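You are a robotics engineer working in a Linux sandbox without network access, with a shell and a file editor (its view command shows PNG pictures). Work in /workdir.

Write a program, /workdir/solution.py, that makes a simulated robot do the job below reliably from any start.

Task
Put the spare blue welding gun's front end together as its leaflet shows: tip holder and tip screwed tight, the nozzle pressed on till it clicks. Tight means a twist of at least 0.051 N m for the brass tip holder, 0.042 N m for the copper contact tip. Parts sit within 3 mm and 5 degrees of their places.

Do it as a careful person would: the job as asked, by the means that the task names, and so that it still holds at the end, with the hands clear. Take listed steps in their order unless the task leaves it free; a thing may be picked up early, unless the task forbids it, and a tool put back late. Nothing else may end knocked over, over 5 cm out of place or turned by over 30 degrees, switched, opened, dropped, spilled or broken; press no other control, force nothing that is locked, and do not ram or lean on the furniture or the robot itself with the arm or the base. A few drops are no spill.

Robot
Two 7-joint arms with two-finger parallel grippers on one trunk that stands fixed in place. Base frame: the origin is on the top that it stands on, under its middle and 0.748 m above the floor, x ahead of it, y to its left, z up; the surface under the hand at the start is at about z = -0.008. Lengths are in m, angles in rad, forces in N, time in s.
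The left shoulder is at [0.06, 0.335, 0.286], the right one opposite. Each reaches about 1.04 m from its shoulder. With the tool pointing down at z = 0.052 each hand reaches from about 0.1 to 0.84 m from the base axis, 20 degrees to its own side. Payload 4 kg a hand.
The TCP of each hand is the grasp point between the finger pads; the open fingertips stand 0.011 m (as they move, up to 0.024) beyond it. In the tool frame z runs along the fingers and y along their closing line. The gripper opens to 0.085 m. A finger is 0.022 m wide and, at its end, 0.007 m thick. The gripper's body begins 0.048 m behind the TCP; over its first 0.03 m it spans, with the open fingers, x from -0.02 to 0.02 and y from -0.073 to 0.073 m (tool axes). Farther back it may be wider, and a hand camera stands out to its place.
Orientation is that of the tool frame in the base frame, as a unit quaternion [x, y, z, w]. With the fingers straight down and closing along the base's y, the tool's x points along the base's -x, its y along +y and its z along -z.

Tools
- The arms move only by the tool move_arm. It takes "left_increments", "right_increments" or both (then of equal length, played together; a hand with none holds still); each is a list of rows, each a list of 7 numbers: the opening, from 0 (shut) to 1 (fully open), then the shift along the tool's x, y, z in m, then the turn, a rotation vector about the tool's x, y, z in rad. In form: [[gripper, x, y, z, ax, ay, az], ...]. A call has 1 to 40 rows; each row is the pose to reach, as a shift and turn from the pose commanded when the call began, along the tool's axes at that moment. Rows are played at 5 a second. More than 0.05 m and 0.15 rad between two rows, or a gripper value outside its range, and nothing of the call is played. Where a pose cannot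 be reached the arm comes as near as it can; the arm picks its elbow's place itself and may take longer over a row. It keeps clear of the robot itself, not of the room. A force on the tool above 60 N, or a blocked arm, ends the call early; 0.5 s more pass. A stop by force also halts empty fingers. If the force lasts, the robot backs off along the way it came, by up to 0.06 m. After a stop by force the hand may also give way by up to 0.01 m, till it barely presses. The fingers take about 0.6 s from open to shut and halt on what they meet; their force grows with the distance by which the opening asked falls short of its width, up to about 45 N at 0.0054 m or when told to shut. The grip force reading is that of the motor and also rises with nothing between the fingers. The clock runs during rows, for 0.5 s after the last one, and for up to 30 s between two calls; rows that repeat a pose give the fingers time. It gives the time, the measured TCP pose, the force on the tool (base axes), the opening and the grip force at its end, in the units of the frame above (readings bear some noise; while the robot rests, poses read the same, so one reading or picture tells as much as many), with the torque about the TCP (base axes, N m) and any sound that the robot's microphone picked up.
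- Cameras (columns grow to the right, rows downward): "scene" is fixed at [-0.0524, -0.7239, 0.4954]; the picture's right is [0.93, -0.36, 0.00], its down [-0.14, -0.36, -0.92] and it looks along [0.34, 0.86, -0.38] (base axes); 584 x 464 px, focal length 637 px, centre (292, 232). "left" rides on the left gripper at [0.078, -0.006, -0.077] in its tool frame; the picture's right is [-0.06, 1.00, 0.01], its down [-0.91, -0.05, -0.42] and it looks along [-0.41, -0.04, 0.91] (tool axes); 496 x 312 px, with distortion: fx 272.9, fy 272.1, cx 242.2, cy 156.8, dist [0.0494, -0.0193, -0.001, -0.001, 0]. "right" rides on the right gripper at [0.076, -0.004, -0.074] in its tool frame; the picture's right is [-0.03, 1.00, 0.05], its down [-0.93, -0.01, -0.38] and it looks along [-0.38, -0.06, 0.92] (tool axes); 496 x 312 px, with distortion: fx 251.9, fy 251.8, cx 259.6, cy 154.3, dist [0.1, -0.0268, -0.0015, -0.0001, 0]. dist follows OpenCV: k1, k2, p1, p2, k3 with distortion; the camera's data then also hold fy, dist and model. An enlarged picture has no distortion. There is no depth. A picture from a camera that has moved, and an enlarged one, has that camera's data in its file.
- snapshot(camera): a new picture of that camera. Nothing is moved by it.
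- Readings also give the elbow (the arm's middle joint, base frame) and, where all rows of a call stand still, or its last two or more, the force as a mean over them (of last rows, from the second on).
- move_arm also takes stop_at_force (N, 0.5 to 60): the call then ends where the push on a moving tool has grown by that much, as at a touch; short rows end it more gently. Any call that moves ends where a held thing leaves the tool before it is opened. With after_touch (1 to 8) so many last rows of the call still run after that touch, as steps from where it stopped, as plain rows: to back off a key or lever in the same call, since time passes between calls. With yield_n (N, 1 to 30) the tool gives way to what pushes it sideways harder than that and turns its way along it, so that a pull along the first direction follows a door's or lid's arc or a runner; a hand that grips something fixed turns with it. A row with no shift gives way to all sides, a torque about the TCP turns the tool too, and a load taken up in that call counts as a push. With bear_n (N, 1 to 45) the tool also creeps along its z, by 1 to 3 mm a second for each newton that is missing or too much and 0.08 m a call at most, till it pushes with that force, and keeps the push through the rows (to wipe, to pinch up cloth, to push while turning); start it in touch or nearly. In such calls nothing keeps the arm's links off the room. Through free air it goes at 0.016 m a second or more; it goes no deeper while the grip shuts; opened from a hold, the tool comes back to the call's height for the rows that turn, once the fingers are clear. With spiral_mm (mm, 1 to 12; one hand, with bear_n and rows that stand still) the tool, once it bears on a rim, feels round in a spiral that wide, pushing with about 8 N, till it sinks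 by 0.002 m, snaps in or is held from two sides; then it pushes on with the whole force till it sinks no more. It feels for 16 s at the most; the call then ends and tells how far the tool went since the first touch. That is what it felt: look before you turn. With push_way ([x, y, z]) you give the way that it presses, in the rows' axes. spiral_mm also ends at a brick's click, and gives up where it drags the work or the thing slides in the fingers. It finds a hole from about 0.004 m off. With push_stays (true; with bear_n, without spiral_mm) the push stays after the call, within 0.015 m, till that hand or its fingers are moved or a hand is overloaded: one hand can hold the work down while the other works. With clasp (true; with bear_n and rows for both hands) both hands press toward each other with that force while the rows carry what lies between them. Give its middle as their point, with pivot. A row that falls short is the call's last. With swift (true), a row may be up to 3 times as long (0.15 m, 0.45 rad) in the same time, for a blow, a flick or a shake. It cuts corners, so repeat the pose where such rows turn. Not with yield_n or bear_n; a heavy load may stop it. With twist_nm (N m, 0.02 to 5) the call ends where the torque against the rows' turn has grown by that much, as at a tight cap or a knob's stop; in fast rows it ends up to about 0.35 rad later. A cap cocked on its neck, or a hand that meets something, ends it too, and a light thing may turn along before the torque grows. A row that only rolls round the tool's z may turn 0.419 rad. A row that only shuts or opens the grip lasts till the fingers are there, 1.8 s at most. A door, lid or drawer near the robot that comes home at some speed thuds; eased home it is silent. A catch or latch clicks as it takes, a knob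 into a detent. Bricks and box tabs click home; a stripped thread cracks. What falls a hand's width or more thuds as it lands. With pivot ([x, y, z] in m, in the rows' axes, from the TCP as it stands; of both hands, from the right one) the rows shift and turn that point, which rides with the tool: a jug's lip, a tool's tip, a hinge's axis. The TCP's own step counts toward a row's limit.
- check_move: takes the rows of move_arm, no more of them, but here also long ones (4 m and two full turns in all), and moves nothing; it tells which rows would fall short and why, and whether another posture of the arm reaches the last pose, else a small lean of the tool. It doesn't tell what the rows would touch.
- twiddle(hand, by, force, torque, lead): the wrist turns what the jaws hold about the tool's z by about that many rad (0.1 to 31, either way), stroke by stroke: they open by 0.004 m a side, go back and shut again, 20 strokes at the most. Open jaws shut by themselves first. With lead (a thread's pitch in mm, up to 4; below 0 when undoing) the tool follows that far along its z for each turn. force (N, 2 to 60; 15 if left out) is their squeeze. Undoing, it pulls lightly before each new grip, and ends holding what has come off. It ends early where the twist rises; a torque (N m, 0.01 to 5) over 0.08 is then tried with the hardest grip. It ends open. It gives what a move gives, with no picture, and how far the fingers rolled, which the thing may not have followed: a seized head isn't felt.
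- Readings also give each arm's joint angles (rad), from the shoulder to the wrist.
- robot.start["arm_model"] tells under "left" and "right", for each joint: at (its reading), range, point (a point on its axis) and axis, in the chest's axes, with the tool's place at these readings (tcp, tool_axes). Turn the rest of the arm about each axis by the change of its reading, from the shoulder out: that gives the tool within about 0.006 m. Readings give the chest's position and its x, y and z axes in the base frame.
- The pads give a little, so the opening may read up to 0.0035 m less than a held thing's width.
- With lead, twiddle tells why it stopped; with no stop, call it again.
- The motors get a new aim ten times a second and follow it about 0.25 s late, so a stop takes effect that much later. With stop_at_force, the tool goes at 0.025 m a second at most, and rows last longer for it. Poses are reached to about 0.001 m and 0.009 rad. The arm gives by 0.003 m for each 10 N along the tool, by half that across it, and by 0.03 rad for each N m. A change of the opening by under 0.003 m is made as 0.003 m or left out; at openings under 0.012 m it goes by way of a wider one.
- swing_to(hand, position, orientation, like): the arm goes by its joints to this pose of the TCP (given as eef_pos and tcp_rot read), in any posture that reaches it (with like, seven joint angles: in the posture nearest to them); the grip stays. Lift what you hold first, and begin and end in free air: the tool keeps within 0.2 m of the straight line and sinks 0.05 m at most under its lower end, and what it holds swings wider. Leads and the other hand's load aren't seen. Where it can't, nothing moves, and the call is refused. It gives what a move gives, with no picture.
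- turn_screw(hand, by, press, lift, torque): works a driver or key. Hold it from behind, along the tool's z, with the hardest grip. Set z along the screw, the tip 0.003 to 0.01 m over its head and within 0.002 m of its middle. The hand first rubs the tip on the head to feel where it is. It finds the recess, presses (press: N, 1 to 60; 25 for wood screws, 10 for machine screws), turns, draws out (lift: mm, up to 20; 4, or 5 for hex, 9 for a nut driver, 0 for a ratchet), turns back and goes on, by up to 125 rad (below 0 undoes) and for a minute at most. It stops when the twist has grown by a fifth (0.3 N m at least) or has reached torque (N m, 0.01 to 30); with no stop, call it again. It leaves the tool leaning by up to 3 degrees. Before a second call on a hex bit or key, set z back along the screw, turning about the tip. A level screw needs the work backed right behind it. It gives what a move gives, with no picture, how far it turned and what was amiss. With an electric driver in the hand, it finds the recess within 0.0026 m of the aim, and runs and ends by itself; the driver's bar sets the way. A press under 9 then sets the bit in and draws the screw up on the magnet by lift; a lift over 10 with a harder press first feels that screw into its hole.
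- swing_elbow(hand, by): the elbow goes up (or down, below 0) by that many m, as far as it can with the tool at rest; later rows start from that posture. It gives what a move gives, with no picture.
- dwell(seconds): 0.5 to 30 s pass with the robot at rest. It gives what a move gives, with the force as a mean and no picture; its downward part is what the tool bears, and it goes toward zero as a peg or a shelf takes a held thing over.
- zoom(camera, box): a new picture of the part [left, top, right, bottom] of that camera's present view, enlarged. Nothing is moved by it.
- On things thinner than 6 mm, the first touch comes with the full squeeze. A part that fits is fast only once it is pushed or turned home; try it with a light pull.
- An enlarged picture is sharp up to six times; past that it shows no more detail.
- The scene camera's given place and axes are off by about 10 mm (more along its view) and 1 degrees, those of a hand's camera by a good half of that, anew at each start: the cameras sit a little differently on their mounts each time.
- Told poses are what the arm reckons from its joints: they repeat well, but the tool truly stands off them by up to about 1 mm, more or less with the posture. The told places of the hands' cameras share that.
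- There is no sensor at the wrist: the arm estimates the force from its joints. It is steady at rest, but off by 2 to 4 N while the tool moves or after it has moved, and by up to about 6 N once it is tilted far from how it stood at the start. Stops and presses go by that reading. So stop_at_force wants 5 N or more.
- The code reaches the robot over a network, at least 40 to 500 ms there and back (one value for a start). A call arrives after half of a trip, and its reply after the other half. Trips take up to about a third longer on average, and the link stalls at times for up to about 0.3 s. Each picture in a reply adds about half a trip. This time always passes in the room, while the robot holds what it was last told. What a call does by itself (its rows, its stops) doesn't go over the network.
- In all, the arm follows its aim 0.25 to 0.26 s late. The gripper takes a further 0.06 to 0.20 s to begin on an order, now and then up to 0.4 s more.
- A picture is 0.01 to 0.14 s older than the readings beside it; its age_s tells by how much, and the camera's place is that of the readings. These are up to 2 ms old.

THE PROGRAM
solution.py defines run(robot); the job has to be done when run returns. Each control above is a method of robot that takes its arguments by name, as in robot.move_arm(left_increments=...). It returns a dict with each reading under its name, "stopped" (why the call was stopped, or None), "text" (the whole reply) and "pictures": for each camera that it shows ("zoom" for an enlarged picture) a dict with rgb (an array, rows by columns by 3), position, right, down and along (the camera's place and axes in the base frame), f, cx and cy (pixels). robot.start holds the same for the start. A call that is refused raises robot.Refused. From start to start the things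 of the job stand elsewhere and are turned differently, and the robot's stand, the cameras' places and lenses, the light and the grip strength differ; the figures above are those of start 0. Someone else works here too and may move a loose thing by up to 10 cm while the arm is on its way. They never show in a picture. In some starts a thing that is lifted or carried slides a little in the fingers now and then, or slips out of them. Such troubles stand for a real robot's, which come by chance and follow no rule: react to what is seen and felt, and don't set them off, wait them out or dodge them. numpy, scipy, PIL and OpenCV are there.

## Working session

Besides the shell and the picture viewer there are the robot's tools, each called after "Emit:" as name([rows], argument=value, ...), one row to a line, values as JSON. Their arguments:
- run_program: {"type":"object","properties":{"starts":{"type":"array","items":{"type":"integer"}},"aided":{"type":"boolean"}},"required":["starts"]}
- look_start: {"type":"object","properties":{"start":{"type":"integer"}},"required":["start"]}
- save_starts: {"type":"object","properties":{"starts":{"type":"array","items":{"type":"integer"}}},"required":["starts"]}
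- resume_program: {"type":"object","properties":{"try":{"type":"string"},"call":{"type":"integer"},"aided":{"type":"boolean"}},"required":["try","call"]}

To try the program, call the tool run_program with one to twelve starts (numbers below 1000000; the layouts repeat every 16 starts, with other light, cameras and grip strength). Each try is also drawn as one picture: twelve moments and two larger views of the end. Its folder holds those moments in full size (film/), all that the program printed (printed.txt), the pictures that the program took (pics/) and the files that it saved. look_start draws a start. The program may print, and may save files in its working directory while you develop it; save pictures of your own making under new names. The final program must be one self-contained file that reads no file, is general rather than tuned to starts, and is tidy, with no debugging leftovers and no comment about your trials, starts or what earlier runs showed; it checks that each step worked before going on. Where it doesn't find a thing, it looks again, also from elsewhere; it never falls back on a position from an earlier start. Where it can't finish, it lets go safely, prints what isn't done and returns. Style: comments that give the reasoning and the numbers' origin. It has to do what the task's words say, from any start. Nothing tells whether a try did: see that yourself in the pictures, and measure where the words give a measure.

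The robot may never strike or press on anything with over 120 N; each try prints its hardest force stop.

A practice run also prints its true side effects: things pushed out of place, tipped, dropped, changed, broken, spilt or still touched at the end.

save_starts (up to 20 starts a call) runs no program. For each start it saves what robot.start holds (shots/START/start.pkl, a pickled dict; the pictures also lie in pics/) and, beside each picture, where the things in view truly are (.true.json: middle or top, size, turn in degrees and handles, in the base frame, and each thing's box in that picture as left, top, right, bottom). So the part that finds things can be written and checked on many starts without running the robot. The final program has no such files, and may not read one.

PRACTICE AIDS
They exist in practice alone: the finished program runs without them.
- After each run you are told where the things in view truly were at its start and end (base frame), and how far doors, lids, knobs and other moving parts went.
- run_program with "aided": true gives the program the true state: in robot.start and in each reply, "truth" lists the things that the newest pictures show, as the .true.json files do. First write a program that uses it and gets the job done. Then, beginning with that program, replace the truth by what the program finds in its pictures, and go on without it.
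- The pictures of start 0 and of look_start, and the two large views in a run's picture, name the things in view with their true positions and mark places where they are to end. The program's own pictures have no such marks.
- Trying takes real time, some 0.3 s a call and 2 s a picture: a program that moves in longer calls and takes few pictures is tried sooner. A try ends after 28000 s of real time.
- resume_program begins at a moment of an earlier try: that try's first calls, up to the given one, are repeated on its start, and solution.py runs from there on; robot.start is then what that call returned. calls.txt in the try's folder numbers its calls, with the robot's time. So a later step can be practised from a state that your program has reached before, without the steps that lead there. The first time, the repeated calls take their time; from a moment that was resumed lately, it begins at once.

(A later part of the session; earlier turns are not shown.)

```bash
cd /workdir && cat src/p4_bench.py
```

```text
# ---------------------------------------------------------------- the bench
GRAZE = 1 * MM    # floors count as this much lower, since a fingertip may well brush them
TALL = 0.12       # the tallest loose things of the kits next door


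def balls(points, radius):
    """Obstacles are kept as rows of x, y, z and a radius."""
    return np.c_[points, np.broadcast_to(radius, len(points))]


def rod(start, end, radius):
    count = int(np.linalg.norm(np.subtract(end, start)) / (0.4 * radius)) + 2
    return balls(np.linspace(start, end, count), radius)


def skin(solid, pose):
    """Points all over a turned body, 3 mm apart or less."""
    heights = np.arange(solid.outer[0, 1], solid.height, 3 * MM)
    rims = np.vstack([solid.outer, solid.bore, np.c_[solid.radius_at(heights), heights]])
    points = rims[:, None, :1] * heading(np.arange(24) * np.pi / 12) + rims[:, None, 1:] * UP
    return pose.foot + points.reshape(-1, 3) @ frame_round(pose.axis).T


def apart_from(points, known):
    """The measured points that don't belong to a known surface. Their heights are half as good as their places."""
    return points[cKDTree(known * [1, 1, 0.5]).query(points * [1, 1, 0.5])[0] > 7 * MM]


@dataclass(frozen=True)
class Slab:
    """A flat block on the bench: the middle of its top, its turn and its half sides."""
    top: np.ndarray
    azimuth: float
    half: np.ndarray

    def outside(self, points):
        """How far points lie beyond its sides, seen from above; below zero over it."""
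        return (np.abs((points - self.top) @ turn(UP * self.azimuth))[..., :2] - self.half).max(-1)

    def shifted(self, shift):
        return replace(self, top=self.top + shift)

    def rim(self, count=100):
        corners = np.array([(1, 1, 0), (-1, 1, 0), (-1, -1, 0), (1, -1, 0), (1, 1, 0)]) * [*self.half, 0]
        corners = self.top + corners @ turn(UP * self.azimuth).T
        points = np.linspace(corners[:-1], corners[1:], count, endpoint=False)
        return points.reshape(-1, 3), np.tile(unit(np.diff(corners, axis=0)), (count, 1))

    def fitted(self, views):
        """The slab shifted onto the edges in these views, and the share of its rim that lies on edges."""
        def outline_of(x, view):
            points, tangents = Slab(self.top + x[:3], self.azimuth + x[3], self.half).rim()
            return points, tangents, lambda d: points + d[:3] + np.cross(UP * d[3], points - self.top)

        x, support = fit_edges(outline_of, views, [2 * MM, 2 * MM, 0.5 * MM, 0.01], np.array([2.5, 2, 1.5, 1.5]) * MM)
        return Slab(self.top + x[:3] * [1, 1, 0], self.azimuth + x[3], self.half), support

    def surface(self):
        inner = grid(span(self.half[0] - 5 * MM, 9 * MM), span(self.half[1] - 5 * MM, 9 * MM), [0])
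        return np.vstack([self.rim()[0], self.top + inner @ turn(UP * self.azimuth).T])


class Bench:
    """What has been seen: the gun, the board, the loose parts and whatever else stands about."""

    def __init__(self, neck, scale, handle):
        self.neck, self.scale = neck, scale
        self.level = neck.foot[2] - FLANGE_HEIGHT * scale
        # A bare wall shows no edges to measure. It rises some 0.44 m behind the gun, so the hands stop short of that.
        self.limit = neck.foot[0] + 0.37
        self.stack = NECK.scaled(scale)
        self.loose = [part.scaled(scale) for part in KIT]
        self.places, self.board = {}, None
        self.peg_solids = [peg.scaled(scale) for peg in (MIDDLE_PEG, PEG)]
        self.setbacks = {part: [] for part in self.loose}    # places where a part could not be had
        self.clutter, self.seen = np.zeros((0, 3)), np.zeros((0, 3))
        self.backward = unit((handle - neck.foot) * [1, 1, 0])
        # The search for the parts starts from the bench in front of the gun.
        self.middle = (neck.foot - 0.1 * self.backward) * [1, 1, 0] + UP * self.level

        def at(back, down):
            return neck.foot + (self.backward * back - UP * down) * scale * MM

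        # Swan neck, handle and clamp (mm back from the flange and down), and the plate that they stand on.
        self.gun = np.vstack([rod(at(0, 8), at(2, 17), 8 * MM), rod(at(2, 17), at(12, 29), 8 * MM),
                              rod(at(12, 29), at(50, 48), 8 * MM), rod(at(60, 53), at(142, 92), 22 * MM)])
        self.plate = Slab(at(67, 0) + UP * (PLATE_HEIGHT - FLANGE_HEIGHT) * scale, azimuth_of(self.backward),
                          np.array([88, 35]) * scale * MM)

    def floor_under(self, points, margin=0.0):
        """The height of whatever is there to stand on, with the slabs taken wider by margin."""
        floor = np.full(np.shape(points)[:-1], self.level)
        for slab in filter(None, (self.plate, self.board)):
            floor = np.where(slab.outside(points) < margin, slab.top[2], floor)
        return floor

    def rebase(self, part):
        """Take the floors' heights from a part just measured, since the arm's own error changes with its posture."""
        pose = self.places[part]
        rise = UP * (part.floor(pose) - self.floor_under(pose.at(part.solid.height / 2)))
        if abs(self.level + rise[2] + FLANGE_HEIGHT * self.scale - self.neck.foot[2]) < 4 * MM:
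            self.level, self.clutter = self.level + rise[2], self.clutter + rise
            self.plate, self.board = self.plate.shifted(rise), self.board and self.board.shifted(rise)

    def pegs(self):
        """Solid and pose of the board's pegs, three by three, but for those that a part stands on."""
        sites = grid(span(1, 1), span(1, 1), [0]) * PEG_PITCH * self.scale if self.board else ()
        pegs = [(self.peg_solids[bool(site.any())], Pose(self.board.top + turn(UP * self.board.azimuth) @ site, UP))
                for site in sites]
        feet = [pose.foot for pose in self.places.values() if pose.axis[2] > 0.7]
        return [peg for peg in pegs if all(np.linalg.norm((peg[1].foot - foot)[:2]) > 6 * MM for foot in feet)]

    def fit_pegs(self, views, reach, step):
        """Shift the board till its pegs lie on those in the views: a part may lie right against one."""
        shifts = grid(span(reach, step), span(reach, step), [0])
        scores = sum(np.maximum(outline_scores(solid, view, pose.foot + shifts, UP, step / 2), 0) / len(views)
                     for view in views for solid, pose in self.pegs())
        note('pegs', scores.max(), shifts[scores.argmax()] * 1e3)
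        if scores.max() > 0.2:
            self.board = self.board.shifted(shifts[scores.argmax()])

    def taken(self, point):
        """Whether a known part stands or lies at this point."""
        return any(np.linalg.norm((pose.at(height) - point)[:2]) < part.solid.radius
                   for part, pose in self.places.items() for height in np.linspace(0.2, 0.8, 4) * part.solid.height)

    def doubts(self, part, point):
        """After two setbacks at one place, the thing there may only look like the part."""
        return sum(np.linalg.norm(point - place) < 10 * MM for place in self.setbacks[part]) > 1

    def give_up(self, part, why):
        """Forget where a part is. Gives the trouble to raise."""
        self.setbacks[part].append(self.places.pop(part).at(part.solid.height / 2))
        return Lost(why, self.setbacks[part][-1])

    def lift(self, part):
        """A part has been gripped: forget its place, and the clutter that it made there."""
        self.clutter = apart_from(self.clutter, skin(part.solid, self.places.pop(part)))

    def take_in(self, views, replaced=TALL / 2, entered=TALL):
        """Forget the old clutter up to one height wherever all these views reach, and enter theirs up to another.

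        Tall things are easily missed in one look, so as a rule they are kept.
        """
        if not views:
            return
        spots = grid(np.arange(-0.1, 1, 0.02), span(1, 0.02), [0])
        for height in (self.level, self.level + TALL):
            spots = spots[in_all(views, spots + UP * height, 4)]
        self.seen = np.unique(np.vstack([self.seen, spots]), axis=0)
        stale = in_all(views, self.clutter, 30) & (self.clutter[:, 2] < self.level + replaced)
        fresh = edge_cloud(views, self.level)
        self.clutter = np.vstack([self.clutter[~stale], fresh[fresh[:, 2] < self.level + entered]])

    def strays(self):
        """The clutter's points that none of the known things accounts for."""
        # Heights scatter by 2 mm, and twice that on shadows and wood grain.
        floor = np.maximum(self.floor_under(self.clutter, 8 * MM), self.level + 2 * MM)
        points = self.clutter[self.clutter[:, 2] > floor + 3 * MM]
        # Edges that the gun hides in some of the views come out high over its plate.
        points = points[(self.plate.outside(points) > 15 * MM) | (points[:, 2] < self.level + TALL / 2)]
        known = [skin(self.stack, self.neck)] + [skin(part.solid, pose) for part, pose in self.places.items()]
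        points = apart_from(points, np.vstack(known))
        for solid, pose in self.pegs():
            points = points[np.linalg.norm(points - pose.foot, axis=1) > solid.height + 5 * MM]
        gaps = np.linalg.norm(points[:, None] - self.gun[:, :3], axis=2) - self.gun[:, 3]
        return points[gaps.min(1, initial=1) > 6 * MM]

    def unseen(self):
        """Posts as tall as a leaflet, where the bench ahead of the robot hasn't been looked at."""
        posts = grid(np.arange(0.2, 0.85, 0.06), span(0.9, 0.06), [0])
        if not len(self.seen):
            return np.zeros((0, 4))
        gap = cKDTree(self.seen).query(posts)[0]
        posts = posts[(gap > 0.06) & (gap < 0.2)]
        return balls(np.vstack([posts + UP * (self.level + z) for z in (0.04, 0.11, 0.18, 0.25)]), 0.04)

    def obstacles(self, without=None):
        """Everything in the way but one part; the stack on the neck is left out with without=NECK."""
        things = [skin(part.solid, pose) for part, pose in self.places.items() if part is not without]
        things += [skin(*peg) for peg in self.pegs()]
        things += [slab.surface() - UP * GRAZE for slab in filter(None, (self.plate, self.board))]
        if without is not NECK:
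            things.append(skin(self.stack, self.neck))
        # The cameras see less of the bench's width the higher up, so tall things count as wider.
        strays = self.strays()
        radius = 1 * MM + 0.12 * np.maximum(strays[:, 2] - self.level - 0.05, 0)
        return np.vstack([balls(np.vstack(things), 0.3 * MM), self.gun, balls(strays, radius), self.unseen()])


def bulk(hand, width, load=None):
    """The hand's boxes, and one more round the part that it holds."""
    if load is None:
        return hand.boxes(width)
    held = skin(load[0].solid, load[1])
    low, high = held.min(0), held.max(0)
    return np.vstack([hand.boxes(width), [low[0], high[0], low[1], high[1], high[2], 5 * MM]])


class Space:
    """Tells how much room a hand has among obstacles."""
    HAND_LENGTH = 0.37

    def __init__(self, obstacles, level, limit):
        self.points, self.radii = obstacles[:, :3].astype(np.float32), obstacles[:, 3]
        self.level, self.limit = level, limit

    def _gaps(self, boxes, position, rotation, margin):
        """Which obstacles are near the hand, and the gap between each box and each of those."""
        x, y, z = rotation.T.astype(np.float32) @ (self.points - position.astype(np.float32)).T
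        reach = self.radii + margin + 20 * MM
        near = (z < boxes[:, 4].max() + reach) & (np.abs(y) < 0.085 + reach) & (np.abs(x - 0.02) < 0.085 + reach)
        near &= z > -self.HAND_LENGTH - reach
        x, y, z = x[near], y[near], z[near]
        x0, x1, y0, y1, front, _ = boxes.T[..., None]
        beyond = np.maximum([np.maximum(x0 - x, x - x1), np.maximum(y0 - y, y - y1), z - front], 0)
        return near, np.sqrt((beyond ** 2).sum(0)) - self.radii[near]

    def room(self, boxes, position, rotation, margin=0.0):
        """The tightest gap of any box less the margin, as a share of the room wished for that box."""
        gaps = self._gaps(boxes, position, rotation, margin)[1].min(1, initial=1)
        x0, x1, y0, y1, front, wish = boxes.T
        for (a, b, c), height in ((rotation[2], position[2] - self.level), (-rotation[0], self.limit - position[0])):
            lowest = np.minimum(a * x0, a * x1) + np.minimum(b * y0, b * y1) + np.minimum(c * front, -c * self.HAND_LENGTH)
            gaps = np.minimum(gaps, height + lowest)
        return float(((gaps - margin) / wish).min())

    def disprove(self, boxes, position, rotation):
        """The hand is at this pose and touches nothing, so the obstacles that reach into it aren't there."""
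        near, gaps = self._gaps(boxes, position, rotation, 0.0)
        false = np.flatnonzero(near)[gaps.min(0) < 0]
        self.points, self.radii = np.delete(self.points, false, 0), np.delete(self.radii, false)

    def clears_forearm(self, hand, joints):
        elbow, _, wrist = hand.forward(joints)[2][3:6]
        tall = self.points[:, 2] + self.radii > min(elbow[2], wrist[2]) - 0.07
        offsets, along = self.points[tall] - wrist, elbow - wrist
        offsets = offsets - np.clip(offsets @ along / (along @ along), 0, 1)[:, None] * along
        return bool((np.linalg.norm(offsets, axis=1) - self.radii[tall] > 0.06).all())


class Arms:
    """Both hands. One works at a time, while the other waits out at its side."""
    HIGH = 0.36    # TCP height that clears the leaflets, the tallest things here (under 0.29 m)

    def __init__(self, robot):
        self.link = Link(robot)
        self.hands = [Hand(self.link, 'left'), Hand(self.link, 'right')]
        self.bench, self.at_work = None, list(self.hands)

    def other(self, hand):
        return self.hands[hand is self.hands[0]]

    @staticmethod
    def waiting_pose(hand):
        side = np.sign(hand.shoulder[1])
        return hand.shoulder * [1, 1, 0] + 0.38 * heading(side * 1.1) + UP * 0.42, tool_frame(side * 1.1)

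    def space(self, hand, without=None):
        """The bench with the robot itself: this arm's base, the waiting arm, and the post and its clamp."""
        own, other = hand.shoulder, self.other(hand).shoulder
        fixed = [rod(own * [1, 1, 0], own, 0.068), rod(other * [1, 1, 0], other + UP * 0.4, 0.068),
                 rod([0, 0, 0], [0, 0, 0.05], 0.058), rod([0, 0, 0.08], [0.05, 0, 0.08], 0.036),
                 rod([0, 0, 0.1], [-0.1, 0, 0.7], 0.03)]
        things = self.bench.obstacles(without)
        things = things[np.linalg.norm(things[:, None, :2] - [own[:2], other[:2]], axis=2).min(1) > 0.06]
        return Space(np.vstack([things, *fixed]), self.bench.level - GRAZE, self.bench.limit + 0.02)

    def withdraw(self, hand):
        self.travel(hand, *self.waiting_pose(hand), alone=False)
        self.at_work = [other for other in self.at_work if other is not hand]

    def travel(self, hand, position, rotation, opening=None, alone=True):
        """Up, across and down to a pose, no higher than the things in between call for."""
        if alone:
            if self.other(hand) in self.at_work:
                self.withdraw(self.other(hand))
            self.at_work = [hand]
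        if opening is not None:
            hand.move(opening=opening, hold=3)
        hand.denied.append((position, rotation))
        try:
            for _, up, first, last, end in self.legs(hand, position, rotation):
                if np.linalg.norm(up - hand.aim[0]) > 2 * MM:
                    hand.move(up, hand.forward(first)[1], hold=0)
                hand.swing(last)
                hand.move(*end)
        except Lost:
            hand.denied.pop()
            raise
        if np.linalg.norm(hand.pose[0] - position) > 5 * MM:
            raise Trouble('the arm fell short of its goal')
        hand.denied.pop()

    def legs(self, hand, position, rotation):
        """The route to a pose; where that is tight, two routes by way of the waiting pose may be better."""
        here = (*hand.aim, hand.reading('joint angles'))
        aside, there = ((*pose, hand.posture(*pose, 0.0)) for pose in (self.waiting_pose(hand), (position, rotation)))
        if there[2] is None:
            raise Trouble('the place is out of reach')
        if self.bench is None:
            return [(0, here[0], here[2], there[2], there[:2])]
        direct = self.route(hand, here, there)
        if direct[0] < -1.5:
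            roundabout = [self.route(hand, here, aside), self.route(hand, aside, there)]
            note('ROUNDABOUT', direct[0], roundabout[0][0], roundabout[1][0])
            if roundabout[0][0] + roundabout[1][0] > direct[0] + 1:
                return roundabout
        if direct[0] == -np.inf:
            raise Trouble('the arm finds no way there')
        if direct[0] < 0: note('TIGHT ROUTE', direct[0], direct[1][2])
        return [direct]

    def route(self, hand, start, goal):
        """The lowest free way between two poses, each given with its joint angles; else the least tight one.

        Gives its lack of room (0 or less), the place to rise to, the joint angles there and over the goal, and the goal.
        """
        space, boxes = self.space(hand), bulk(hand, max(hand.opening, hand.width), hand.load)
        lowest, best = min(start[0][2], goal[0][2]), (-np.inf,)
        for height in np.arange(lowest, max(lowest, self.HIGH + 0.08) + 0.01, 0.03):
            up, first, leaving = self.way_up(hand, space, boxes, *start, -0.2, height)
            over, last, arriving = self.way_up(hand, space, boxes, *goal, 0.0, height)
            if first is None or last is None:
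                continue
            across, stages = 1.0, hand.stages(first, last)
            for joints in np.vstack([np.linspace(a, b, int(np.abs(b - a).max() / 0.06) + 2) for a, b in zip(stages, stages[1:])]):
                place, axes = hand.forward(joints)[:2]
                # Room to spare for a part that slides in the fingers, and more in mid swing.
                spare = 10 * MM + 0.12 * min(np.linalg.norm(place - up), np.linalg.norm(place - over), 0.2)
                across = min(across, space.room(boxes, place, axes, spare) if space.clears_forearm(hand, joints) else -9)
            lack = min(across, 0) + min(leaving, 0) + min(arriving, 0)
            if lack >= best[0]:
                best = lack, up, first, last, goal[:2]
            if across > 0:
                break
        return best

    @staticmethod
    def way_up(hand, space, boxes, position, rotation, joints, margin, height):
        """The roomiest way from a pose to that height: slanting from or to the shoulder, along the fingers, or straight up.

        Gives the place and the joint angles at its top, and the room along it.
        """
        rise, best = max(height - position[2], 0), (position, None, -np.inf)
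        outward = unit((position - WRIST * rotation[:, 2] - hand.shoulder) * [1, 1, 0])
        for slant in (0.6 * outward, -1.2 * outward, -0.6 * outward, rotation[:, 2] / min(rotation[2, 2], -0.6), UP):
            top = position + rise * np.array([slant[0], slant[1], 1])
            raised = hand.posture(top, rotation, margin, joints)
            if raised is not None:
                room = min(space.room(boxes, place, rotation) for place in np.linspace(top, position, int(rise / 0.02) + 1))
                if min(room, 1) >= best[2]:
                    best = top, raised, min(room, 1)
        return best

    def views_round(self, hand, target, reach):
        """Pictures of a target from where the hand is and from up to two places beside, for depth. It comes back."""
        home, rotation = hand.aim
        space, boxes = self.space(hand), bulk(hand, hand.width, hand.load)
        space.disprove(boxes, home, rotation)
        wanted, views = min(space.room(boxes, home, rotation), 1) - 0.1, []
        for shift in np.array([(-30, 40, 0), (-30, -40, 0), (0, 40, -10), (0, -40, -10), (-45, 0, -10),
                               (0, 25, -30), (0, -25, -30), (30, 0, 0), (0, 0, -50)]):
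            place = home + rotation @ shift * MM
            way = np.vstack([np.linspace(hand.aim[0], place, 5), np.linspace(place, home, 4)])
            if (len(views) < 2 and hand.posture(place, rotation, 0.03) is not None
                    and all(space.room(boxes, point, rotation) >= wanted for point in way)):
                hand.move(place, hold=2)
                views.append(hand.look(target, reach))
        hand.move(home, hold=2)
        return [hand.look(target, reach), *views]
```

```bash
cd /workdir && cat src/p5_gun.py src/p6_survey.py
```

```text
# ---------------------------------------------------------------- finding the gun

def blue_patches(view):
    """Middle and direction of each blue patch that is about as large as the gun's handle (110 x 35 mm)."""
    blue = view.tints[..., 2] + view.tints[..., 1] / 2 < -0.35
    # The clamp's strap cuts the handle in two, so pieces up to 30 mm apart count as one.
    gap = int(30 * MM * view.f / view.position[2]) | 1
    labels, count = ndimage.label(cv2.dilate(blue.astype(np.uint8), np.ones((gap, gap), np.uint8)))
    for label in range(1, count + 1):
        points = view.on_level(np.argwhere(blue & (labels == label))[:, ::-1], 0.05)
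        if len(points) > 60:
            spreads, directions = np.linalg.eigh(np.cov(points.T))
            if 12 * MM < np.sqrt(spreads[2]) < 60 * MM and 5 * MM < np.sqrt(spreads[1]) < 25 * MM:
                yield points.mean(0), directions[:, 2]


def look_down(arms, spot, reach, azimuth=0.0, spread=60 * MM, high=Arms.HIGH):
    """Four views of a spot from high up: first the one from over it, where the hand stays, and three from round it."""
    shifts = np.vstack([spread * heading(0.4 + np.arange(3) * 2 * np.pi / 3), np.zeros(3)])
    hands = sorted(arms.hands, key=lambda hand: abs(hand.shoulder[1] - spot[1]) - 0.4 * (hand in arms.at_work))
    limit = arms.bench.limit if arms.bench else 0.6
    for pitch, hand in itertools.product((0, 0.25, -0.25, 0.45, -0.45, -0.65), hands):
        rotation = turn([0, pitch, 0]) @ tool_frame(azimuth)
        middle = hand.stand_off(spot, rotation, high + 0.08 - spot[2], row=-0.25) * [1, 1, 0] + UP * high
        wrist = middle - WRIST * rotation[:, 2]
        # With the wrist right over the shoulder, a small step would whip the whole arm round.
        aside = np.linalg.norm((wrist - hand.shoulder)[:2]) > spread + 0.12
        aside &= all(np.linalg.norm((end - arms.other(hand).shoulder)[:2]) > spread + 0.15 for end in (middle, wrist))
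        front = middle[0] + spread + max(0.11, 0.08 - WRIST * rotation[0, 2])
        if aside and front < limit and all(hand.posture(middle + shift, rotation, 0.2) is not None for shift in shifts):
            arms.travel(hand, middle + shifts[0], rotation)
            views = []
            for shift in shifts:
                hand.move(middle + shift, opening=FULL_OPENING, step=40 * MM, hold=2)
                views.insert(0, hand.look(spot, reach, fingers=False))
            return views
    return []


def neck_beside(arms, handle, direction):
    """Look for the brass neck off either end of a blue patch.

    Gives its rough pose, the kit's rough size, the handle's place and the views, or None.
    """
    views = look_down(arms, handle + UP * 0.05, 0.12, (azimuth_of(direction) % np.pi) - np.pi / 2, 80 * MM)
    if not views:
        return None
    handle, direction = min(blue_patches(views[0]), key=lambda patch: np.linalg.norm(patch[0] - handle),
                            default=(handle, direction))
    places = grid(np.r_[-150:-55:2.5, 57.5:151:2.5], span(35, 2.5), [95, 105, 115, 125]) * MM
    feet = handle * [1, 1, 0] + places @ turn(UP * azimuth_of(direction)).T
    scores = np.mean([outline_scores(NECK, view, feet, UP, 1.2 * MM) for view in views], 0)
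    found = []
    for index in peaks(feet, scores, 10 * MM, 6):
        for size in (0.93, 1.0, 1.07):
            near = feet[index] + UP * NECK.height / 2 + grid(span(3, 0.75), span(3, 0.75), span(10, 2)) * MM
            found.append((*best_pose(NECK.scaled(size), views, near, [UP], 0.5 * MM), size))
    pose, score, size = max(found, key=lambda entry: entry[1])
    note('neck rough', pose.foot, score, size)
    return (pose, size, handle, views) if score > 0.25 else None


def find_gun(arms):
    """Calibrate both cameras, then try the blue things in view. The leaflet with its prints stands farthest."""
    uncalibrated = list(arms.hands)
    for ahead, aside, azimuth in ((0.36, 0.25, 0.0), (0.30, 0.42, 0.4), (0.48, 0.2, -0.3)):
        patches = []
        for hand in arms.hands:
            side = np.sign(hand.shoulder[1])
            arms.travel(hand, np.array([ahead, side * aside, 0.38]), tool_frame(side * azimuth, 0.08), alone=False)
            if hand in uncalibrated and hand.calibrate():
                uncalibrated.remove(hand)
            patches += blue_patches(hand.look(hand.pose[0] * [1, 1, 0], 1.0))
        arms.at_work = list(arms.hands)
        if uncalibrated:
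            continue
        tried = []
        for handle, direction in sorted(patches, key=lambda patch: np.hypot(patch[0][0], 0.4 * patch[0][1])):
            if all(np.linalg.norm(handle - other) > 0.04 for other in tried):
                tried.append(handle)
                found = neck_beside(arms, handle, direction)
                if found:
                    return found
    raise Trouble('the cameras did not find the finger pads' if uncalibrated else 'the blue gun was not found')


def measure_gun(arms):
    """Find the gun and measure its neck from close by. Gives the bench and the hand best placed to work there."""
    neck, size, handle, overview = find_gun(arms)
    arms.bench = rough = Bench(neck, size, handle)
    # Wide looks for tall things, as far round the gun as the hand and the forearm may get.
    side = np.sign(arms.at_work[0].shoulder[1])
    for ahead, aside in ((0.15, 0.26), (-0.06, 0.26), (-0.06, -0.26), (0.15, -0.26)):
        spot = neck.foot + [ahead, side * aside, -TALL / 2]
        rough.take_in(look_down(arms, spot, 1.0, high=arms.HIGH + 0.1), entered=arms.HIGH)
    rough.take_in(overview)
    # The arms are at their most nimble about 0.47 m from the shoulder, half way through their reach.
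    hand = min(arms.hands, key=lambda hand: max(abs(np.linalg.norm((place - hand.shoulder)[:2]) - 0.47)
                                                for place in (neck.foot, rough.middle)))
    near = neck.at(NECK.height / 2) + grid(span(4, 0.8), span(4, 0.8), span(12, 1)) * MM
    for swivel in (0, 0.5, -0.5):
        rotation = tool_frame(azimuth_of(rough.neck.foot - hand.shoulder) + swivel)
        arms.travel(hand, rough.neck.at(0.1) + 15 * MM * rotation[:, 0], rotation, opening=FULL_OPENING)
        views = arms.views_round(hand, rough.neck.at(20 * MM), 30 * MM)
        neck, _, size = max(((*best_pose(NECK.scaled(size), views, near, [UP], 0.4 * MM), size)
                             for size in 1 + span(0.12, 0.02)), key=lambda entry: entry[1])
        neck, factor, support = fit_solid(NECK.scaled(size), views, neck, size=0.03)
        note('neck', neck.foot, size * factor, support, len(views))
        # With fewer views, a smaller neck nearer by would look the same.
        if support > 0.35 and len(views) == 3:
            arms.bench = Bench(neck, size * factor, handle)
            arms.bench.clutter, arms.bench.seen = rough.clutter, rough.seen
            return arms.bench, hand
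    raise Trouble("the gun's neck could not be measured")

# ---------------------------------------------------------------- surveying the bench

def edge_cloud(views, level):
    """Points in space on the edges that all views agree on, found by trying level after level."""
    def texture(view):
        image = np.log(view.rgb.astype(np.float32) + 20)
        return cv2.GaussianBlur(image, (0, 0), 1.0) - cv2.GaussianBlur(image, (0, 0), 3.0)

    first, textures = views[0], [texture(view) for view in views]
    gx, gy = first.slopes
    strength = np.sqrt((gx * gx + gy * gy).sum(2))
    ridge = (strength >= cv2.dilate(strength, np.ones((1, 3)))) | (strength >= cv2.dilate(strength, np.ones((3, 1))))
    # A faint edge near a strong one, such as a thing's shadow, would be given that one's height.
    edge = ridge & (strength > 6) & (strength > 0.7 * cv2.dilate(strength, np.ones((5, 5))))
    edge &= strength > 0.35 * cv2.dilate(strength, np.ones((21, 21)))
    # Even steps in 1 / distance are even steps in the picture; these are a third of a pixel.
    nearness = 1 / (first.position[2] - level + 0.012), 1 / 0.22
    heights = first.position[2] - 1 / np.arange(*nearness, 1 / (3 * first.f * np.linalg.norm(views[1].position - first.position)))
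    corners = (grid([0, 1], [0, 1]) * first.size).astype(np.float32)
    energy = cv2.blur(np.abs(textures[0]).sum(2), (7, 7))[edge]
    misfits = []
    for height in heights:
        total = 0
        for view, other in zip(views[1:], textures[1:]):
            warp = cv2.getPerspectiveTransform(view.project(first.on_level(corners, height)).astype(np.float32), corners)
            total = total + cv2.absdiff(cv2.warpPerspective(other, warp, tuple(first.size)), textures[0])
        misfits.append(cv2.blur(cv2.transform(total, np.ones((1, 3))), (7, 7))[edge] / (energy * (len(views) - 1)))
    misfits = np.array(misfits)
    best, least = misfits.argmin(0), misfits.min(0)
    rival = np.where(np.abs(np.arange(len(heights))[:, None] - best) > 8, misfits, np.inf).min(0)
    # A tall thing stands against another background in each view, so its edges match less well.
    leeway = np.where(heights[best] > level + TALL / 2, 1.25, 1.0)
    sure = (least < 0.6 * leeway) & (least < 0.65 * leeway * rival)
    points = first.on_level(np.argwhere(edge)[:, ::-1], heights[best])
    # Chance matches come alone; a true edge has company within a few pixels and steps.
    marks = np.c_[np.argwhere(edge), best][sure]
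    points = points[sure][cKDTree(marks).query_ball_point(marks, 4.5, return_length=True) >= 6]
    points = points[points[:, 2] > level + 4 * MM]
    cell = np.where(points[:, 2:] > level + 0.07, 12 * MM, 3 * MM)
    return points[np.unique(np.round(points / cell) * cell, axis=0, return_index=True)[1]]


def find_board(views, bench):
    """The square board that the picture's edges suit best, and the share of its rim that is on edges."""
    height, half = bench.level + BOARD_HEIGHT * bench.scale, np.full(2, BOARD_SIDE * bench.scale / 2)
    middle = views[0].on_level(views[0].size / 2, height)
    step, options = half[0] / 50, []
    steps = span(0.21, step)
    for azimuth in np.radians(np.arange(0, 90, 1.5)):
        frame = turn(UP * azimuth)
        places = (middle + grid(steps, steps, [0]) @ frame.T).reshape(len(steps), len(steps), 3)
        along = views[0].agreement(views[0].project(places), views[0].normals(middle, frame[:, 0]), 1.5)
        sides = [np.roll(cv2.blur(np.maximum(sign * along, 0), size), shift, axis)
                 for sign, size, axis in ((1, (1, 101), 1), (-1, (101, 1), 0)) for shift in (-50, 50)]
        # Roots, so that four faint sides beat two glaring ones.
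        score = np.sqrt(np.maximum(sides, 0)).mean(0)[50:-50, 50:-50]
        options.append((score.max(), Slab(places[50:-50, 50:-50].reshape(-1, 3)[score.argmax()], azimuth, half)))
    return max(options, key=lambda option: option[0])[1].fitted(views)


def lying_axes(solid, azimuths):
    """The axes of a solid on its side: it tips till its middle is lowest."""
    rise = min(span(0.25, 0.005), key=solid.middle_height)
    return heading(azimuths) * np.sqrt(1 - rise ** 2) + UP * rise


def busy_pixels(view, reach):
    """Every other pixel that has edges of several directions about this near; bare wood and straight rims have none."""
    field = view.edge_field(0.5)
    strength = np.linalg.norm(field, axis=2, keepdims=True)
    blur = reach * view.pixels_per_metre(view.on_level(view.size / 2, 0))
    near = cv2.GaussianBlur(np.dstack([strength, field]) * strength, (0, 0), blur)
    uv = grid(np.arange(8, view.size[0] - 8, 2), np.arange(8, view.size[1] - 8, 2))
    return uv[sample(near[..., 0] - np.hypot(near[..., 1], near[..., 2]), uv) > 0.015]


def likeness(part, view):
    """Two maps: how well each pixel's colour suits the part (0 to 1), and how much it counts. Glare tells nothing."""
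    low, high = np.array(part.colour).T
    excess = np.maximum(np.maximum(low - view.tints, view.tints - high), 0) / [0.2, 0.07, 0.08]
    suits = np.exp(-(excess ** 2).sum(2) / 2)
    glare = (view.rgb.max(2) > 215) | (view.tints[..., 0] > 1.1)
    return np.dstack([suits, np.maximum(suits, ~glare)]).astype(np.float32)


def colour_share(colours, uv):
    """The share of these pixel places (the last axis but one) that have the colour, by the maps of likeness."""
    suits, counts = np.moveaxis(sample(colours, uv).mean(-2), -1, 0)
    return suits / np.maximum(counts, 0.5)


def stands_out(solid, view, colours, pose):
    """The share of the part's colour on a solid at this pose, and by how much that is more than just beside it."""
    uv = view.project(skin(solid, pose))
    outward = heading(np.arange(24) * np.pi / 12)[:, :2]
    beside = uv[(uv @ outward.T).argmax(0)] + outward * 3 * MM * view.pixels_per_metre(pose.foot)
    share = colour_share(colours, view.project(solid.wall(pose)))
    return share, max(share - colour_share(colours, beside), 0)


def rim_score(solid, view, pose):
    """How well a solid's rims lie on edges. Its flanks are left out: they don't show a slide along them."""
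    points, tangents = solid.placed_outline(pose, view.position)
    points, tangents = (a[np.abs(tangents @ pose.axis) < 0.5] for a in (points, tangents))
    blur = 0.15 * MM * view.pixels_per_metre(pose.foot)
    return view.agreement(view.project(points), view.normals(points, tangents), blur).mean()


def inner_edges(solid, view, pose):
    """How well the rims that lie inside the solid's silhouette are seen; 1 where there are hardly any."""
    points, tangents = solid.placed_outline(pose, view.position)
    uv, pixels = view.project(points), view.pixels_per_metre(pose.foot)
    sides = ConvexHull(uv).equations
    inner = (uv @ sides[:, :2].T + sides[:, 2]).max(1) < -1.5 * MM * pixels
    seen = view.agreement(uv, view.normals(points, tangents), 0.3 * MM * pixels)
    return seen[inner].mean() if inner.mean() > 0.2 else 1.0


def stripes(solid, view, pose):
    """Edges on the side that faces the camera: up to 1 where they run round the solid, down to -1 where along it."""
    points = solid.wall(pose)
    tangents = unit(np.cross(pose.axis, points - pose.foot))
    facing = np.cross(tangents, pose.axis) @ unit(view.position - pose.foot)
    blur = 0.6 * MM * view.pixels_per_metre(pose.foot)
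    return view.agreement(view.project(points), view.normals(points, tangents), blur)[facing > facing.max() - 0.5].mean()


def passes_for(part, view, pose):
    """Whether the thing at this pose in an enlarged view has the part's outline, colour and finish."""
    solid, lying = part.solid, abs(pose.axis[2]) < 0.3
    outline = outline_scores(solid, view, pose.foot[None], pose.axis, 0.3 * MM)[0]
    uv = view.project(solid.crown(pose) if part.ceramic else solid.wall(pose))
    colour = colour_share(likeness(part, view), uv)
    note('confirm', part.name, stripes(solid, view, pose), outline, colour, inner_edges(solid, view, pose), pose.at(solid.height / 2), pose.axis, truth_gap(part, pose))
    lightness = sample(view.tints[..., 0], uv)
    # Any disc or slot of the right size has a tube's silhouette, but not its rims and its bore.
    rimmed = not len(solid.bore) or min(inner_edges(solid, view, pose), rim_score(solid, view, pose)) > 0.23
    if part.ceramic:
        # Its lit side is evenly white, where steel of the same size has glints and dark streaks.
        return rimmed and outline > 0.33 and colour > 0.7 and np.ptp(np.percentile(lightness, [15, 85])) < 0.2
    if part.coiled:
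        # End on, any grey ring or hole has much of its look. From the side, long straight edges pass for
        # its turns, but these fit just as well a little farther along.
        sight = unit(view.position - pose.foot)
        aside = unit(np.cross(pose.axis, sight)) * solid.radius
        beside = outline_scores(solid, view, pose.foot + [aside, -aside], pose.axis, 0.3 * MM).max()
        note('coil', outline, 0.3 + 0.18 * abs(pose.axis @ sight), beside)
        return ((rimmed or lying) and outline > max(0.3 + 0.18 * abs(pose.axis @ sight), beside + 0.15)
                and colour > 0.65 and np.median(lightness) < part.colour[0][1])
    if part.polished and lying:
        # It mirrors the wood, which hides its rims, and the lamps, which draw streaks along it.
        return outline > 0.35 and colour > 0.45 and stripes(solid, view, pose) < -0.2
    return rimmed and outline > 0.33 and colour > 0.45


def sightings(part, views, bench):
    """Poses in which these views may show the part, standing or lying, each with a score, the best first."""
    solid, first, found = part.solid, views[0], []
    colours = [likeness(part, view) for view in views]
    uv = busy_pixels(first, max(7 * MM, solid.height / 4))
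    uv = uv[sample(cv2.blur(colours[0][..., 0], (21, 21)), uv) > 0.1]
    floors = bench.level + np.array([0, PLATE_HEIGHT, BOARD_HEIGHT]) * bench.scale
    lying = lying_axes(solid, np.arange(0, np.pi * (1 if part.reversible else 2), 1.4 * solid.tilt_step))
    swivels = turn(UP * span(1, 0.5)[:, None] * solid.tilt_step)
    standing = np.array([UP] if part.reversible or part.sunk else [UP, -UP])
    for axes, sunk in ((standing, part.sunk), (lying, 0)) if len(uv) else ():
        heights = floors + solid.middle_height(axes[0, 2]) - sunk
        middles, scores = first.on_level(uv, heights.mean()), []
        for axis in axes:
            feet = middles - axis * solid.height / 2
            walls = first.project(feet[:, None] + solid.wall(Pose(np.zeros(3), axis))[::5])
            scores.append((outline_scores(solid, first, feet, axis, 0.9 * MM) + 0.1) * colour_share(colours[0], walls))
        scores = np.array(scores)
        # One view can't tell on which floor a thing is, nor a flat ring from a tall one; all four can.
        for index in peaks(middles, scores.max(0), 6 * MM, 12):
            near = np.vstack([first.on_level(uv[index] + grid(span(3, 0.75), span(3, 0.75)), z) for z in heights])
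            turned = axes if axes is standing else swivels @ axes[scores[:, index].argmax()]
            pose, score = best_pose(solid, views, near, turned, 0.4 * MM)
            share, contrast = np.mean([stands_out(solid, *seen, pose) for seen in zip(views, colours)], 0)
            found.append(((score + 0.2 * contrast) * share, pose))
    return sorted(found, key=lambda sighting: -sighting[0])


def refine(solid, views, pose, shifts, tilts):
    """Search round a pose, and so many steps of tilt, coarsely and then finely. Gives the best pose and its score.

    A body on a flat floor either stands or lies, so another slant has to fit clearly better to be believed.
    """
    def resting(axis, reach, step):
        return [UP * np.sign(axis[2])] if standing else lying_axes(solid, azimuth_of(axis) + span(reach, step / 2))

    standing, step, options = abs(pose.axis[2]) > 0.7, solid.tilt_step, []
    # A ring about as long as it is wide has much the same silhouette when it lies crosswise, a longer part end for end.
    turns = [0] if standing else [0, np.pi / 2 if solid.height < 2.3 * solid.radius else np.pi]
    for angle, (axes_round, merit) in itertools.product(turns, ((resting, 1.15), (axes_near, 1.0))[:2 if tilts else 1]):
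        axes = axes_round(turn(UP * angle) @ pose.axis, tilts * step, step)
        rough, _ = best_pose(solid, views, pose.at(solid.height / 2) + shifts, axes, 0.6 * MM)
        near = rough.at(solid.height / 2) + grid(span(1.2, 0.4), span(1.2, 0.4), span(2.4, 0.6)) * MM
        fine, score = best_pose(solid, views, near, axes_round(rough.axis, step * 2 / 3, step / 3), 0.2 * MM)
        options.append((merit * score, fine, score))
    return max(options, key=lambda option: option[0])[1:]


def scan(arms, spot, azimuth=0.0, afresh=False):
    """Look down on a spot and enter the clutter, the board and the missing parts there on the bench.

    afresh: something has moved, so what was known of the parts in view no longer counts.
    """
    bench = arms.bench
    views = look_down(arms, spot * [1, 1, 0] + UP * bench.level, 0.135, azimuth)
    if not views:
        return
    bench.take_in(views, replaced=TALL if afresh else TALL / 2)
    if bench.board is None or afresh:
        board, support = find_board(views, bench)
        if support * views[0].shows(board.rim()[0]).mean() > 0.52:
            bench.board = board
            bench.fit_pegs(views, 20 * MM, 0.8 * MM)
    hand = arms.at_work[0]
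    for part, pose in list(bench.places.items()):
        if afresh and in_all(views, pose.foot, 25):
            del bench.places[part]
            confirm(part, [pose], views, hand, bench)
    # The spring has no colour of its own and passes for any ring, so it gets what the others leave.
    for part in sorted(bench.loose, key=lambda part: part.coiled):
        poses = [] if part in bench.places else [pose for score, pose in sightings(part, views, bench) if score > 0.13]
        middles = np.reshape([pose.at(part.solid.height / 2) for pose in poses], (-1, 3))
        ranks = [-np.inf if bench.taken(middle) or bench.doubts(part, middle) else -k for k, middle in enumerate(middles)]
        for index in peaks(middles, ranks, 10 * MM, 4):
            there = np.flatnonzero(np.linalg.norm((middles - middles[index])[:, :2], axis=1) < 10 * MM)
            if confirm(part, [poses[k] for k in there[:3]], views, hand, bench):
                break


def confirm(part, poses, views, hand, bench):
    """Enlarge a place where a part may be in one of these poses, and enter it if it bears the closer look."""
    solid = part.solid
    middle = poses[0].at(solid.height / 2)
    close = hand.look(middle, 30 * MM + solid.height / 3)
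    sight = frame_round(unit(middle - close.position)).T * MM
    if part.coiled:
        # From afar, the glints on its coils hide which way it lies.
        middles = middle + grid(span(4.5, 0.75), span(4.5, 0.75), [0]) @ sight
        poses = [*poses, best_pose(solid, [close], middles, lying_axes(solid, np.arange(24) * np.pi / 24), 0.4 * MM)[0]]
    shifts = grid(span(2, 1), span(2, 1), span(6, 2)) @ sight
    pose, _ = max((refine(solid, [close, close, *views[1:]], pose, shifts, 3) for pose in poses), key=lambda fit: fit[1])
    if passes_for(part, close, pose) and part.floor(pose) > bench.level - 7 * MM:
        bench.places[part] = pose
    return part in bench.places
```

```bash
cd /workdir && cat src/p7_grasp.py
```

```text
# ---------------------------------------------------------------- choosing a grip
# The fingers always close along a level line. A part that is held by its sides then has its axis in
# the tool's x-z plane, and some lean of the tool sets it upright, whether it stood or lay before.

PAD = grid([-11, 11], [0], [-13, 24.2]) * MM    # its corners, in the tool frame
LEANS = np.radians([0, 8, -8, 18, -18, 28, -28, 38, -38, 48, 58])    # any more, and camera or wrist meet the bench
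CLEARANCE = 4 * MM     # between each open pad and the part
LIFT = 22 * MM         # straight up, this frees the nozzle from its 16 mm peg and the tip from its hole
STAND_BACK = 50 * MM   # from the grip, along the fingers, for the last look at a part
DETOUR = 3.0           # the cost of a grip that doesn't serve at the neck, so that the part must be taken twice


@dataclass(frozen=True, eq=False)
class Grasp:
    hand: Hand
    position: np.ndarray
    rotation: np.ndarray
    pose: Pose         # of the part, counted from the end that is to go onto the neck first
    width: float       # of the part between the pads, once they have turned it flat against them
    breadth: float     # of the part between the pads as it lies
    opening: float
    direct: bool       # whether the part can go onto the neck in this grip

    def hover(self, part):
        """The TCP's place with the fingertips well short of the part."""
        nearest = ((skin(part.solid, self.pose) - self.position) @ self.rotation[:, 2]).min()
        return self.position - self.rotation[:, 2] * (STAND_BACK + max(10 * MM - nearest, 0))


def pad_reach(held):
    """The height, on a held part, of the pads' lowest corner."""
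    return ((PAD - held.foot) @ held.axis).min()


def release_height(part, held):
    """Where on the neck a part is let go. Pads that reach beyond a ring stop short of the one below."""
    return part.seat + part.proud + max(1.5 * MM - pad_reach(held), 0)


def upright_lean(axis):
    """The lean of the tool that sets this axis (in the tool frame) upright."""
    return np.arctan2(axis[0], -axis[2])


def resting_lean(part, axis):
    """The tool's lean for setting down a part with this axis in the tool frame, and by how much it will tip when let go."""
    if abs(axis[1]) > 0.7:
        return 0.0, 0.0
    slant = np.arccos(lying_axes(part.solid, 0.0)[2])
    leans = (upright_lean(axis) + np.array([slant, -slant] + [0] * (not part.sunk)) + np.pi) % (2 * np.pi) - np.pi
    possible = np.clip(leans, LEANS.min(), LEANS.max())
    return min(zip(possible, np.abs(leans - possible)), key=lambda option: 0.1 * abs(option[0]) + option[1])


def detour(part, axis):
    return DETOUR + 3 * resting_lean(part, axis)[1]


def holds(part, axis, stretch):
    """Poses of a part with this axis in which the pads hold that stretch of its side, or else its ends.

    Each comes with a cost that is near 0 for a firm, central hold.
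    """
    if stretch:
        length, centre = stretch[1] - stretch[0], np.mean(stretch)
        contacts = np.linspace(-length / 2, length / 2, 40)[:, None] * axis
    else:
        radius, centre = part.solid.outer[[0, -1], 0].min() - 0.5 * MM, part.solid.height / 2
        contacts, length = heading(np.arange(40) * np.pi / 20) @ frame_round(axis).T * radius, 2 * radius
    middles = grid(span(14, 2), [0], np.arange(6, 34, 1.0)) * MM
    x, _, z = np.moveaxis(middles[:, None] + contacts, 2, 0)
    # A contact counts from 1 mm inside the pad's border, and fully from 4 mm.
    inside = np.minimum(11 * MM - np.abs(x), 24 * MM - z)
    gripped = np.clip((inside - 1 * MM) / (3 * MM), 0, 1).mean(1) * length
    costs = 4 * MM / np.clip(gripped, 1 * MM, 18 * MM) + 1.5 * (gripped < 2.3 * MM)
    costs += 15 * np.abs(middles[:, 0]) - 2 * middles[:, 2]
    options = [(costs[k], Pose(middles[k] - axis * centre, axis)) for k in np.flatnonzero(gripped > 1.2 * MM)]
    return [option for option in options if stretch != part.flank or pad_reach(option[1]) >= part.keep]


def crowding(room):
    """The cost of having only this share of the room wished; it rises steeply where the hand may brush something."""
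    return 2.5 * (1 - room) ** 2 + 8 * max(0.3 - room, 0) if room > 0.03 else np.inf


def strain(hand, space, positions, rotation):
    """A cost for working at these places that grows toward the joints' limits; infinite out of reach."""
    postures = [hand.posture(position, rotation) for position in positions]
    if any(joints is None or not space.clears_forearm(hand, joints) for joints in postures):
        return np.inf
    if any(np.linalg.norm(positions[-1] - place) < 0.04 and np.abs(rotation - axes).max() < 0.15 for place, axes in hand.denied):
        return np.inf
    postures = np.array(postures)
    spare = np.minimum(postures - hand.limits[:, 0], hand.limits[:, 1] - postures).min()
    # With the wrist straight, its first and last joints line up and a small move needs a large turn of both.
    # With the elbow nearly straight, no reach is left for rising or stepping aside.
    spare = min(spare, np.abs(postures[:, 5]).min(), np.abs(postures[:, 3]).min() - 0.6)
    # A joint that sweeps more than a half turn between two of the places would have to pass its limit.
    sweep = np.ptp(postures, axis=0).max()
    return 2 * max(0.3 - spare, 0) + 0.04 * np.abs(postures[0, [4, 6]]).sum() + (0.2 * sweep if sweep < np.pi else np.inf)


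def viewing_place(neck, stack, rotation, front):
    """The TCP's place from which the camera sees a stack past the hand, which reaches that far beyond the TCP."""
    depth = front + abs(rotation[2, 2]) * stack.height / 2 + stack.radius + 20 * MM
    return neck.at(stack.height / 2) - rotation @ [(5 + 20 * max(rotation[2, 0], 0)) * MM, 0, depth]


def plan_mounting(arms, hand, part, held):
    """The cost and the tool's azimuth of the best way to put a part, held like that, on the neck."""
    bench, lean, best = arms.bench, upright_lean(held.axis), (np.inf, None)
    space, boxes = arms.space(hand, without=NECK), bulk(hand, 2 * part.solid.radius, (part, held))
    for azimuth in np.arange(24) * np.pi / 12 if abs(lean) < 1.9 else ():
        rotation = tool_frame(azimuth, lean)
        places = [bench.neck.at(height) - rotation @ held.foot
                  for height in (release_height(part, held), bench.stack.height + 15 * MM)]
        places.append(viewing_place(bench.neck, bench.stack, rotation, boxes[-1, 4]))
        room = min(space.room(hand.boxes(2 * (part.solid.radius + CLEARANCE)), place, rotation) for place in places)
        room = min(room, space.room(boxes, places[-1], rotation))
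        cost = 0.25 * abs(lean) + max(1 - room, 0)
        if room > 0.3 and cost < best[0]:
            best = min(best, (cost + strain(hand, space, places, rotation), azimuth), key=lambda option: option[0])
    return best


def grasp_options(part, pose, hands, settled):
    """Ways to grip a part, whatever stands round it: a cost, the firmest grasp of that kind, and the TCP's place."""
    solid, floor = part.solid, part.floor(pose)
    ways_up = [pose, Pose(pose.at(solid.height), -pose.axis)][:1 + (part.reversible and pose.axis[2] < 0.7)]
    azimuths = azimuth_of(pose.axis) + np.arange(24) * np.pi / 12
    for azimuth, lean, way, stretch in itertools.product(azimuths, LEANS, ways_up, {part.flank, part.widest, ()}):
        rotation = tool_frame(azimuth, lean)
        axis = way.axis @ rotation
        along, across = abs(axis[1]), np.hypot(axis[0], axis[2])
        skew, width = (along, 2 * solid.radius_at(np.mean(stretch))) if stretch else (across, solid.height)
        if skew > 0.3 or width > FULL_OPENING / 2:
            continue
        grips = [(cost, way.foot - rotation @ held.foot) for cost, held in holds(part, axis, stretch)]
        grips = [(cost, position) for cost, position in grips if position[2] + (PAD @ rotation[2]).min() > floor]
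        direct = stretch == part.flank
        base = 0.25 * abs(lean) + 3 * skew + (0 if direct else detour(part, axis))
        for (rank, hand), clearance in itertools.product(enumerate(hands if grips else ()), (CLEARANCE, CLEARANCE / 2)):
            breadth = 2 * solid.radius * across + solid.height * along
            firmest = min(grips, key=lambda grip: grip[0])[1]
            grasp = Grasp(hand, firmest, rotation, way, width, breadth, breadth + 2 * clearance, direct)
            anew = settled is not None and (rank or np.linalg.norm(turn_vector(settled.T @ rotation)) > 0.13)
            for cost, position in grips:
                yield base + 0.15 * rank + 0.6 * (clearance < CLEARANCE) + 0.4 * anew + cost, grasp, position


def plan_grasp(arms, part, pose, hands, settled=None):
    """The best grasp of a part, or None. Of the hands, the first is preferred; so is the rotation settled on before."""
    spaces = {hand: arms.space(hand, without=part) for hand in hands}
    mountings, efforts, least, best = {}, {}, np.inf, None
    # The costs that take long to work out are added only for options that may still win.
    for cost, grasp, position in sorted(grasp_options(part, pose, hands, settled), key=lambda option: option[0]):
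        if cost >= least:
            break
        hand, rotation, space = grasp.hand, grasp.rotation, spaces[grasp.hand]
        if grasp not in efforts:
            held = grasp.pose.seen_from(grasp.position, rotation)
            key = grasp.direct and (hand, round(upright_lean(held.axis) / 0.1))
            if key not in mountings:
                mounting = plan_mounting(arms, hand, part, held)[0] if grasp.direct else 0
                mountings[key] = mounting if mounting < DETOUR else detour(part, held.axis)
            efforts[grasp] = mountings[key], strain(hand, space, [grasp.position, grasp.hover(part)], rotation)
        cost += sum(efforts[grasp])
        boxes, room = hand.boxes(grasp.opening, grasp.width) if cost < least else None, 1.0
        for place in (position, position + UP * LIFT):
            if cost + crowding(room) < least:
                room = min(room, space.room(boxes, place, rotation))
        if cost + crowding(room) < least:
            least = cost + crowding(room)
            best = replace(grasp, position=position, direct=grasp.direct and efforts[grasp][0] < DETOUR)
            noted = room
    if best: note('grasp', part.name, best.hand.name, 'cost', least, 'room', noted, 'w', best.width, best.opening, 'az', azimuth_of(best.rotation[:, 0]), 'lean', np.arcsin(best.rotation[2, 0]), 'mid', (pose.at(part.solid.height / 2) - best.position) @ best.rotation * 1e3, best.direct)
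    return best


def plan_overhead(arms, height):
    """The hand and the upright rotation that suit work on the neck up to that height best."""
    neck, options = arms.bench.neck, []
    for hand in arms.hands:
        rotation = tool_frame(azimuth_of(neck.foot - hand.shoulder))
        cost = strain(hand, arms.space(hand), [neck.at(height - 0.04), neck.at(height)], rotation)
        options.append((cost + 0.5 * (hand not in arms.at_work), hand, rotation))
    return min(options, key=lambda option: option[0])[1:]


def free_places(arms, hand):
    """Poses of the TCP, best first, that set the held part on bare bench."""
    bench, (part, held) = arms.bench, hand.load
    space, boxes = arms.space(hand), hand.boxes(hand.width + 2.5 * CLEARANCE)
    # The hand grows wider toward the wrist, so the taller a thing is, the farther it has to be.
    reaches = space.radii + 0.5 * np.minimum(space.points[:, 2] - bench.level, 0.14)
    gaps = np.array([(np.linalg.norm(space.points[:, :2] - spot[:2], axis=1) - reaches).min() for spot in bench.seen])
    merits = np.minimum(gaps, 0.06) - 0.1 * np.linalg.norm(bench.seen - bench.middle, axis=1)
    merits[(gaps < 5 * MM + part.solid.height / 3) | (bench.seen[:, 0] < 0.12)] = -np.inf
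    lean, options = resting_lean(part, held.axis)[0], []
    for index, azimuth in itertools.product(peaks(bench.seen, merits, 0.03, 30), np.arange(16) * np.pi / 8):
        rotation = tool_frame(azimuth, lean)
        middle = bench.seen[index] + UP * (bench.level + part.solid.middle_height((rotation @ held.axis)[2]))
        position = middle - rotation @ held.at(part.solid.height / 2)
        # Pads that reach lower than the part stop at the bench, and leave it that little way to settle.
        position[2] = max(position[2], bench.level + 1 * MM - (PAD @ rotation[2]).min())
        room = min(space.room(boxes, position + UP * 3 * MM, rotation), 1)
        cost = crowding(room) + strain(hand, space, [position, position + UP * 0.06], rotation) if room > 0.4 else np.inf
        if cost < np.inf:
            options.append((cost - 15 * merits[index], position, rotation))
    return [option[1:] for option in sorted(options, key=lambda option: option[0])]
```

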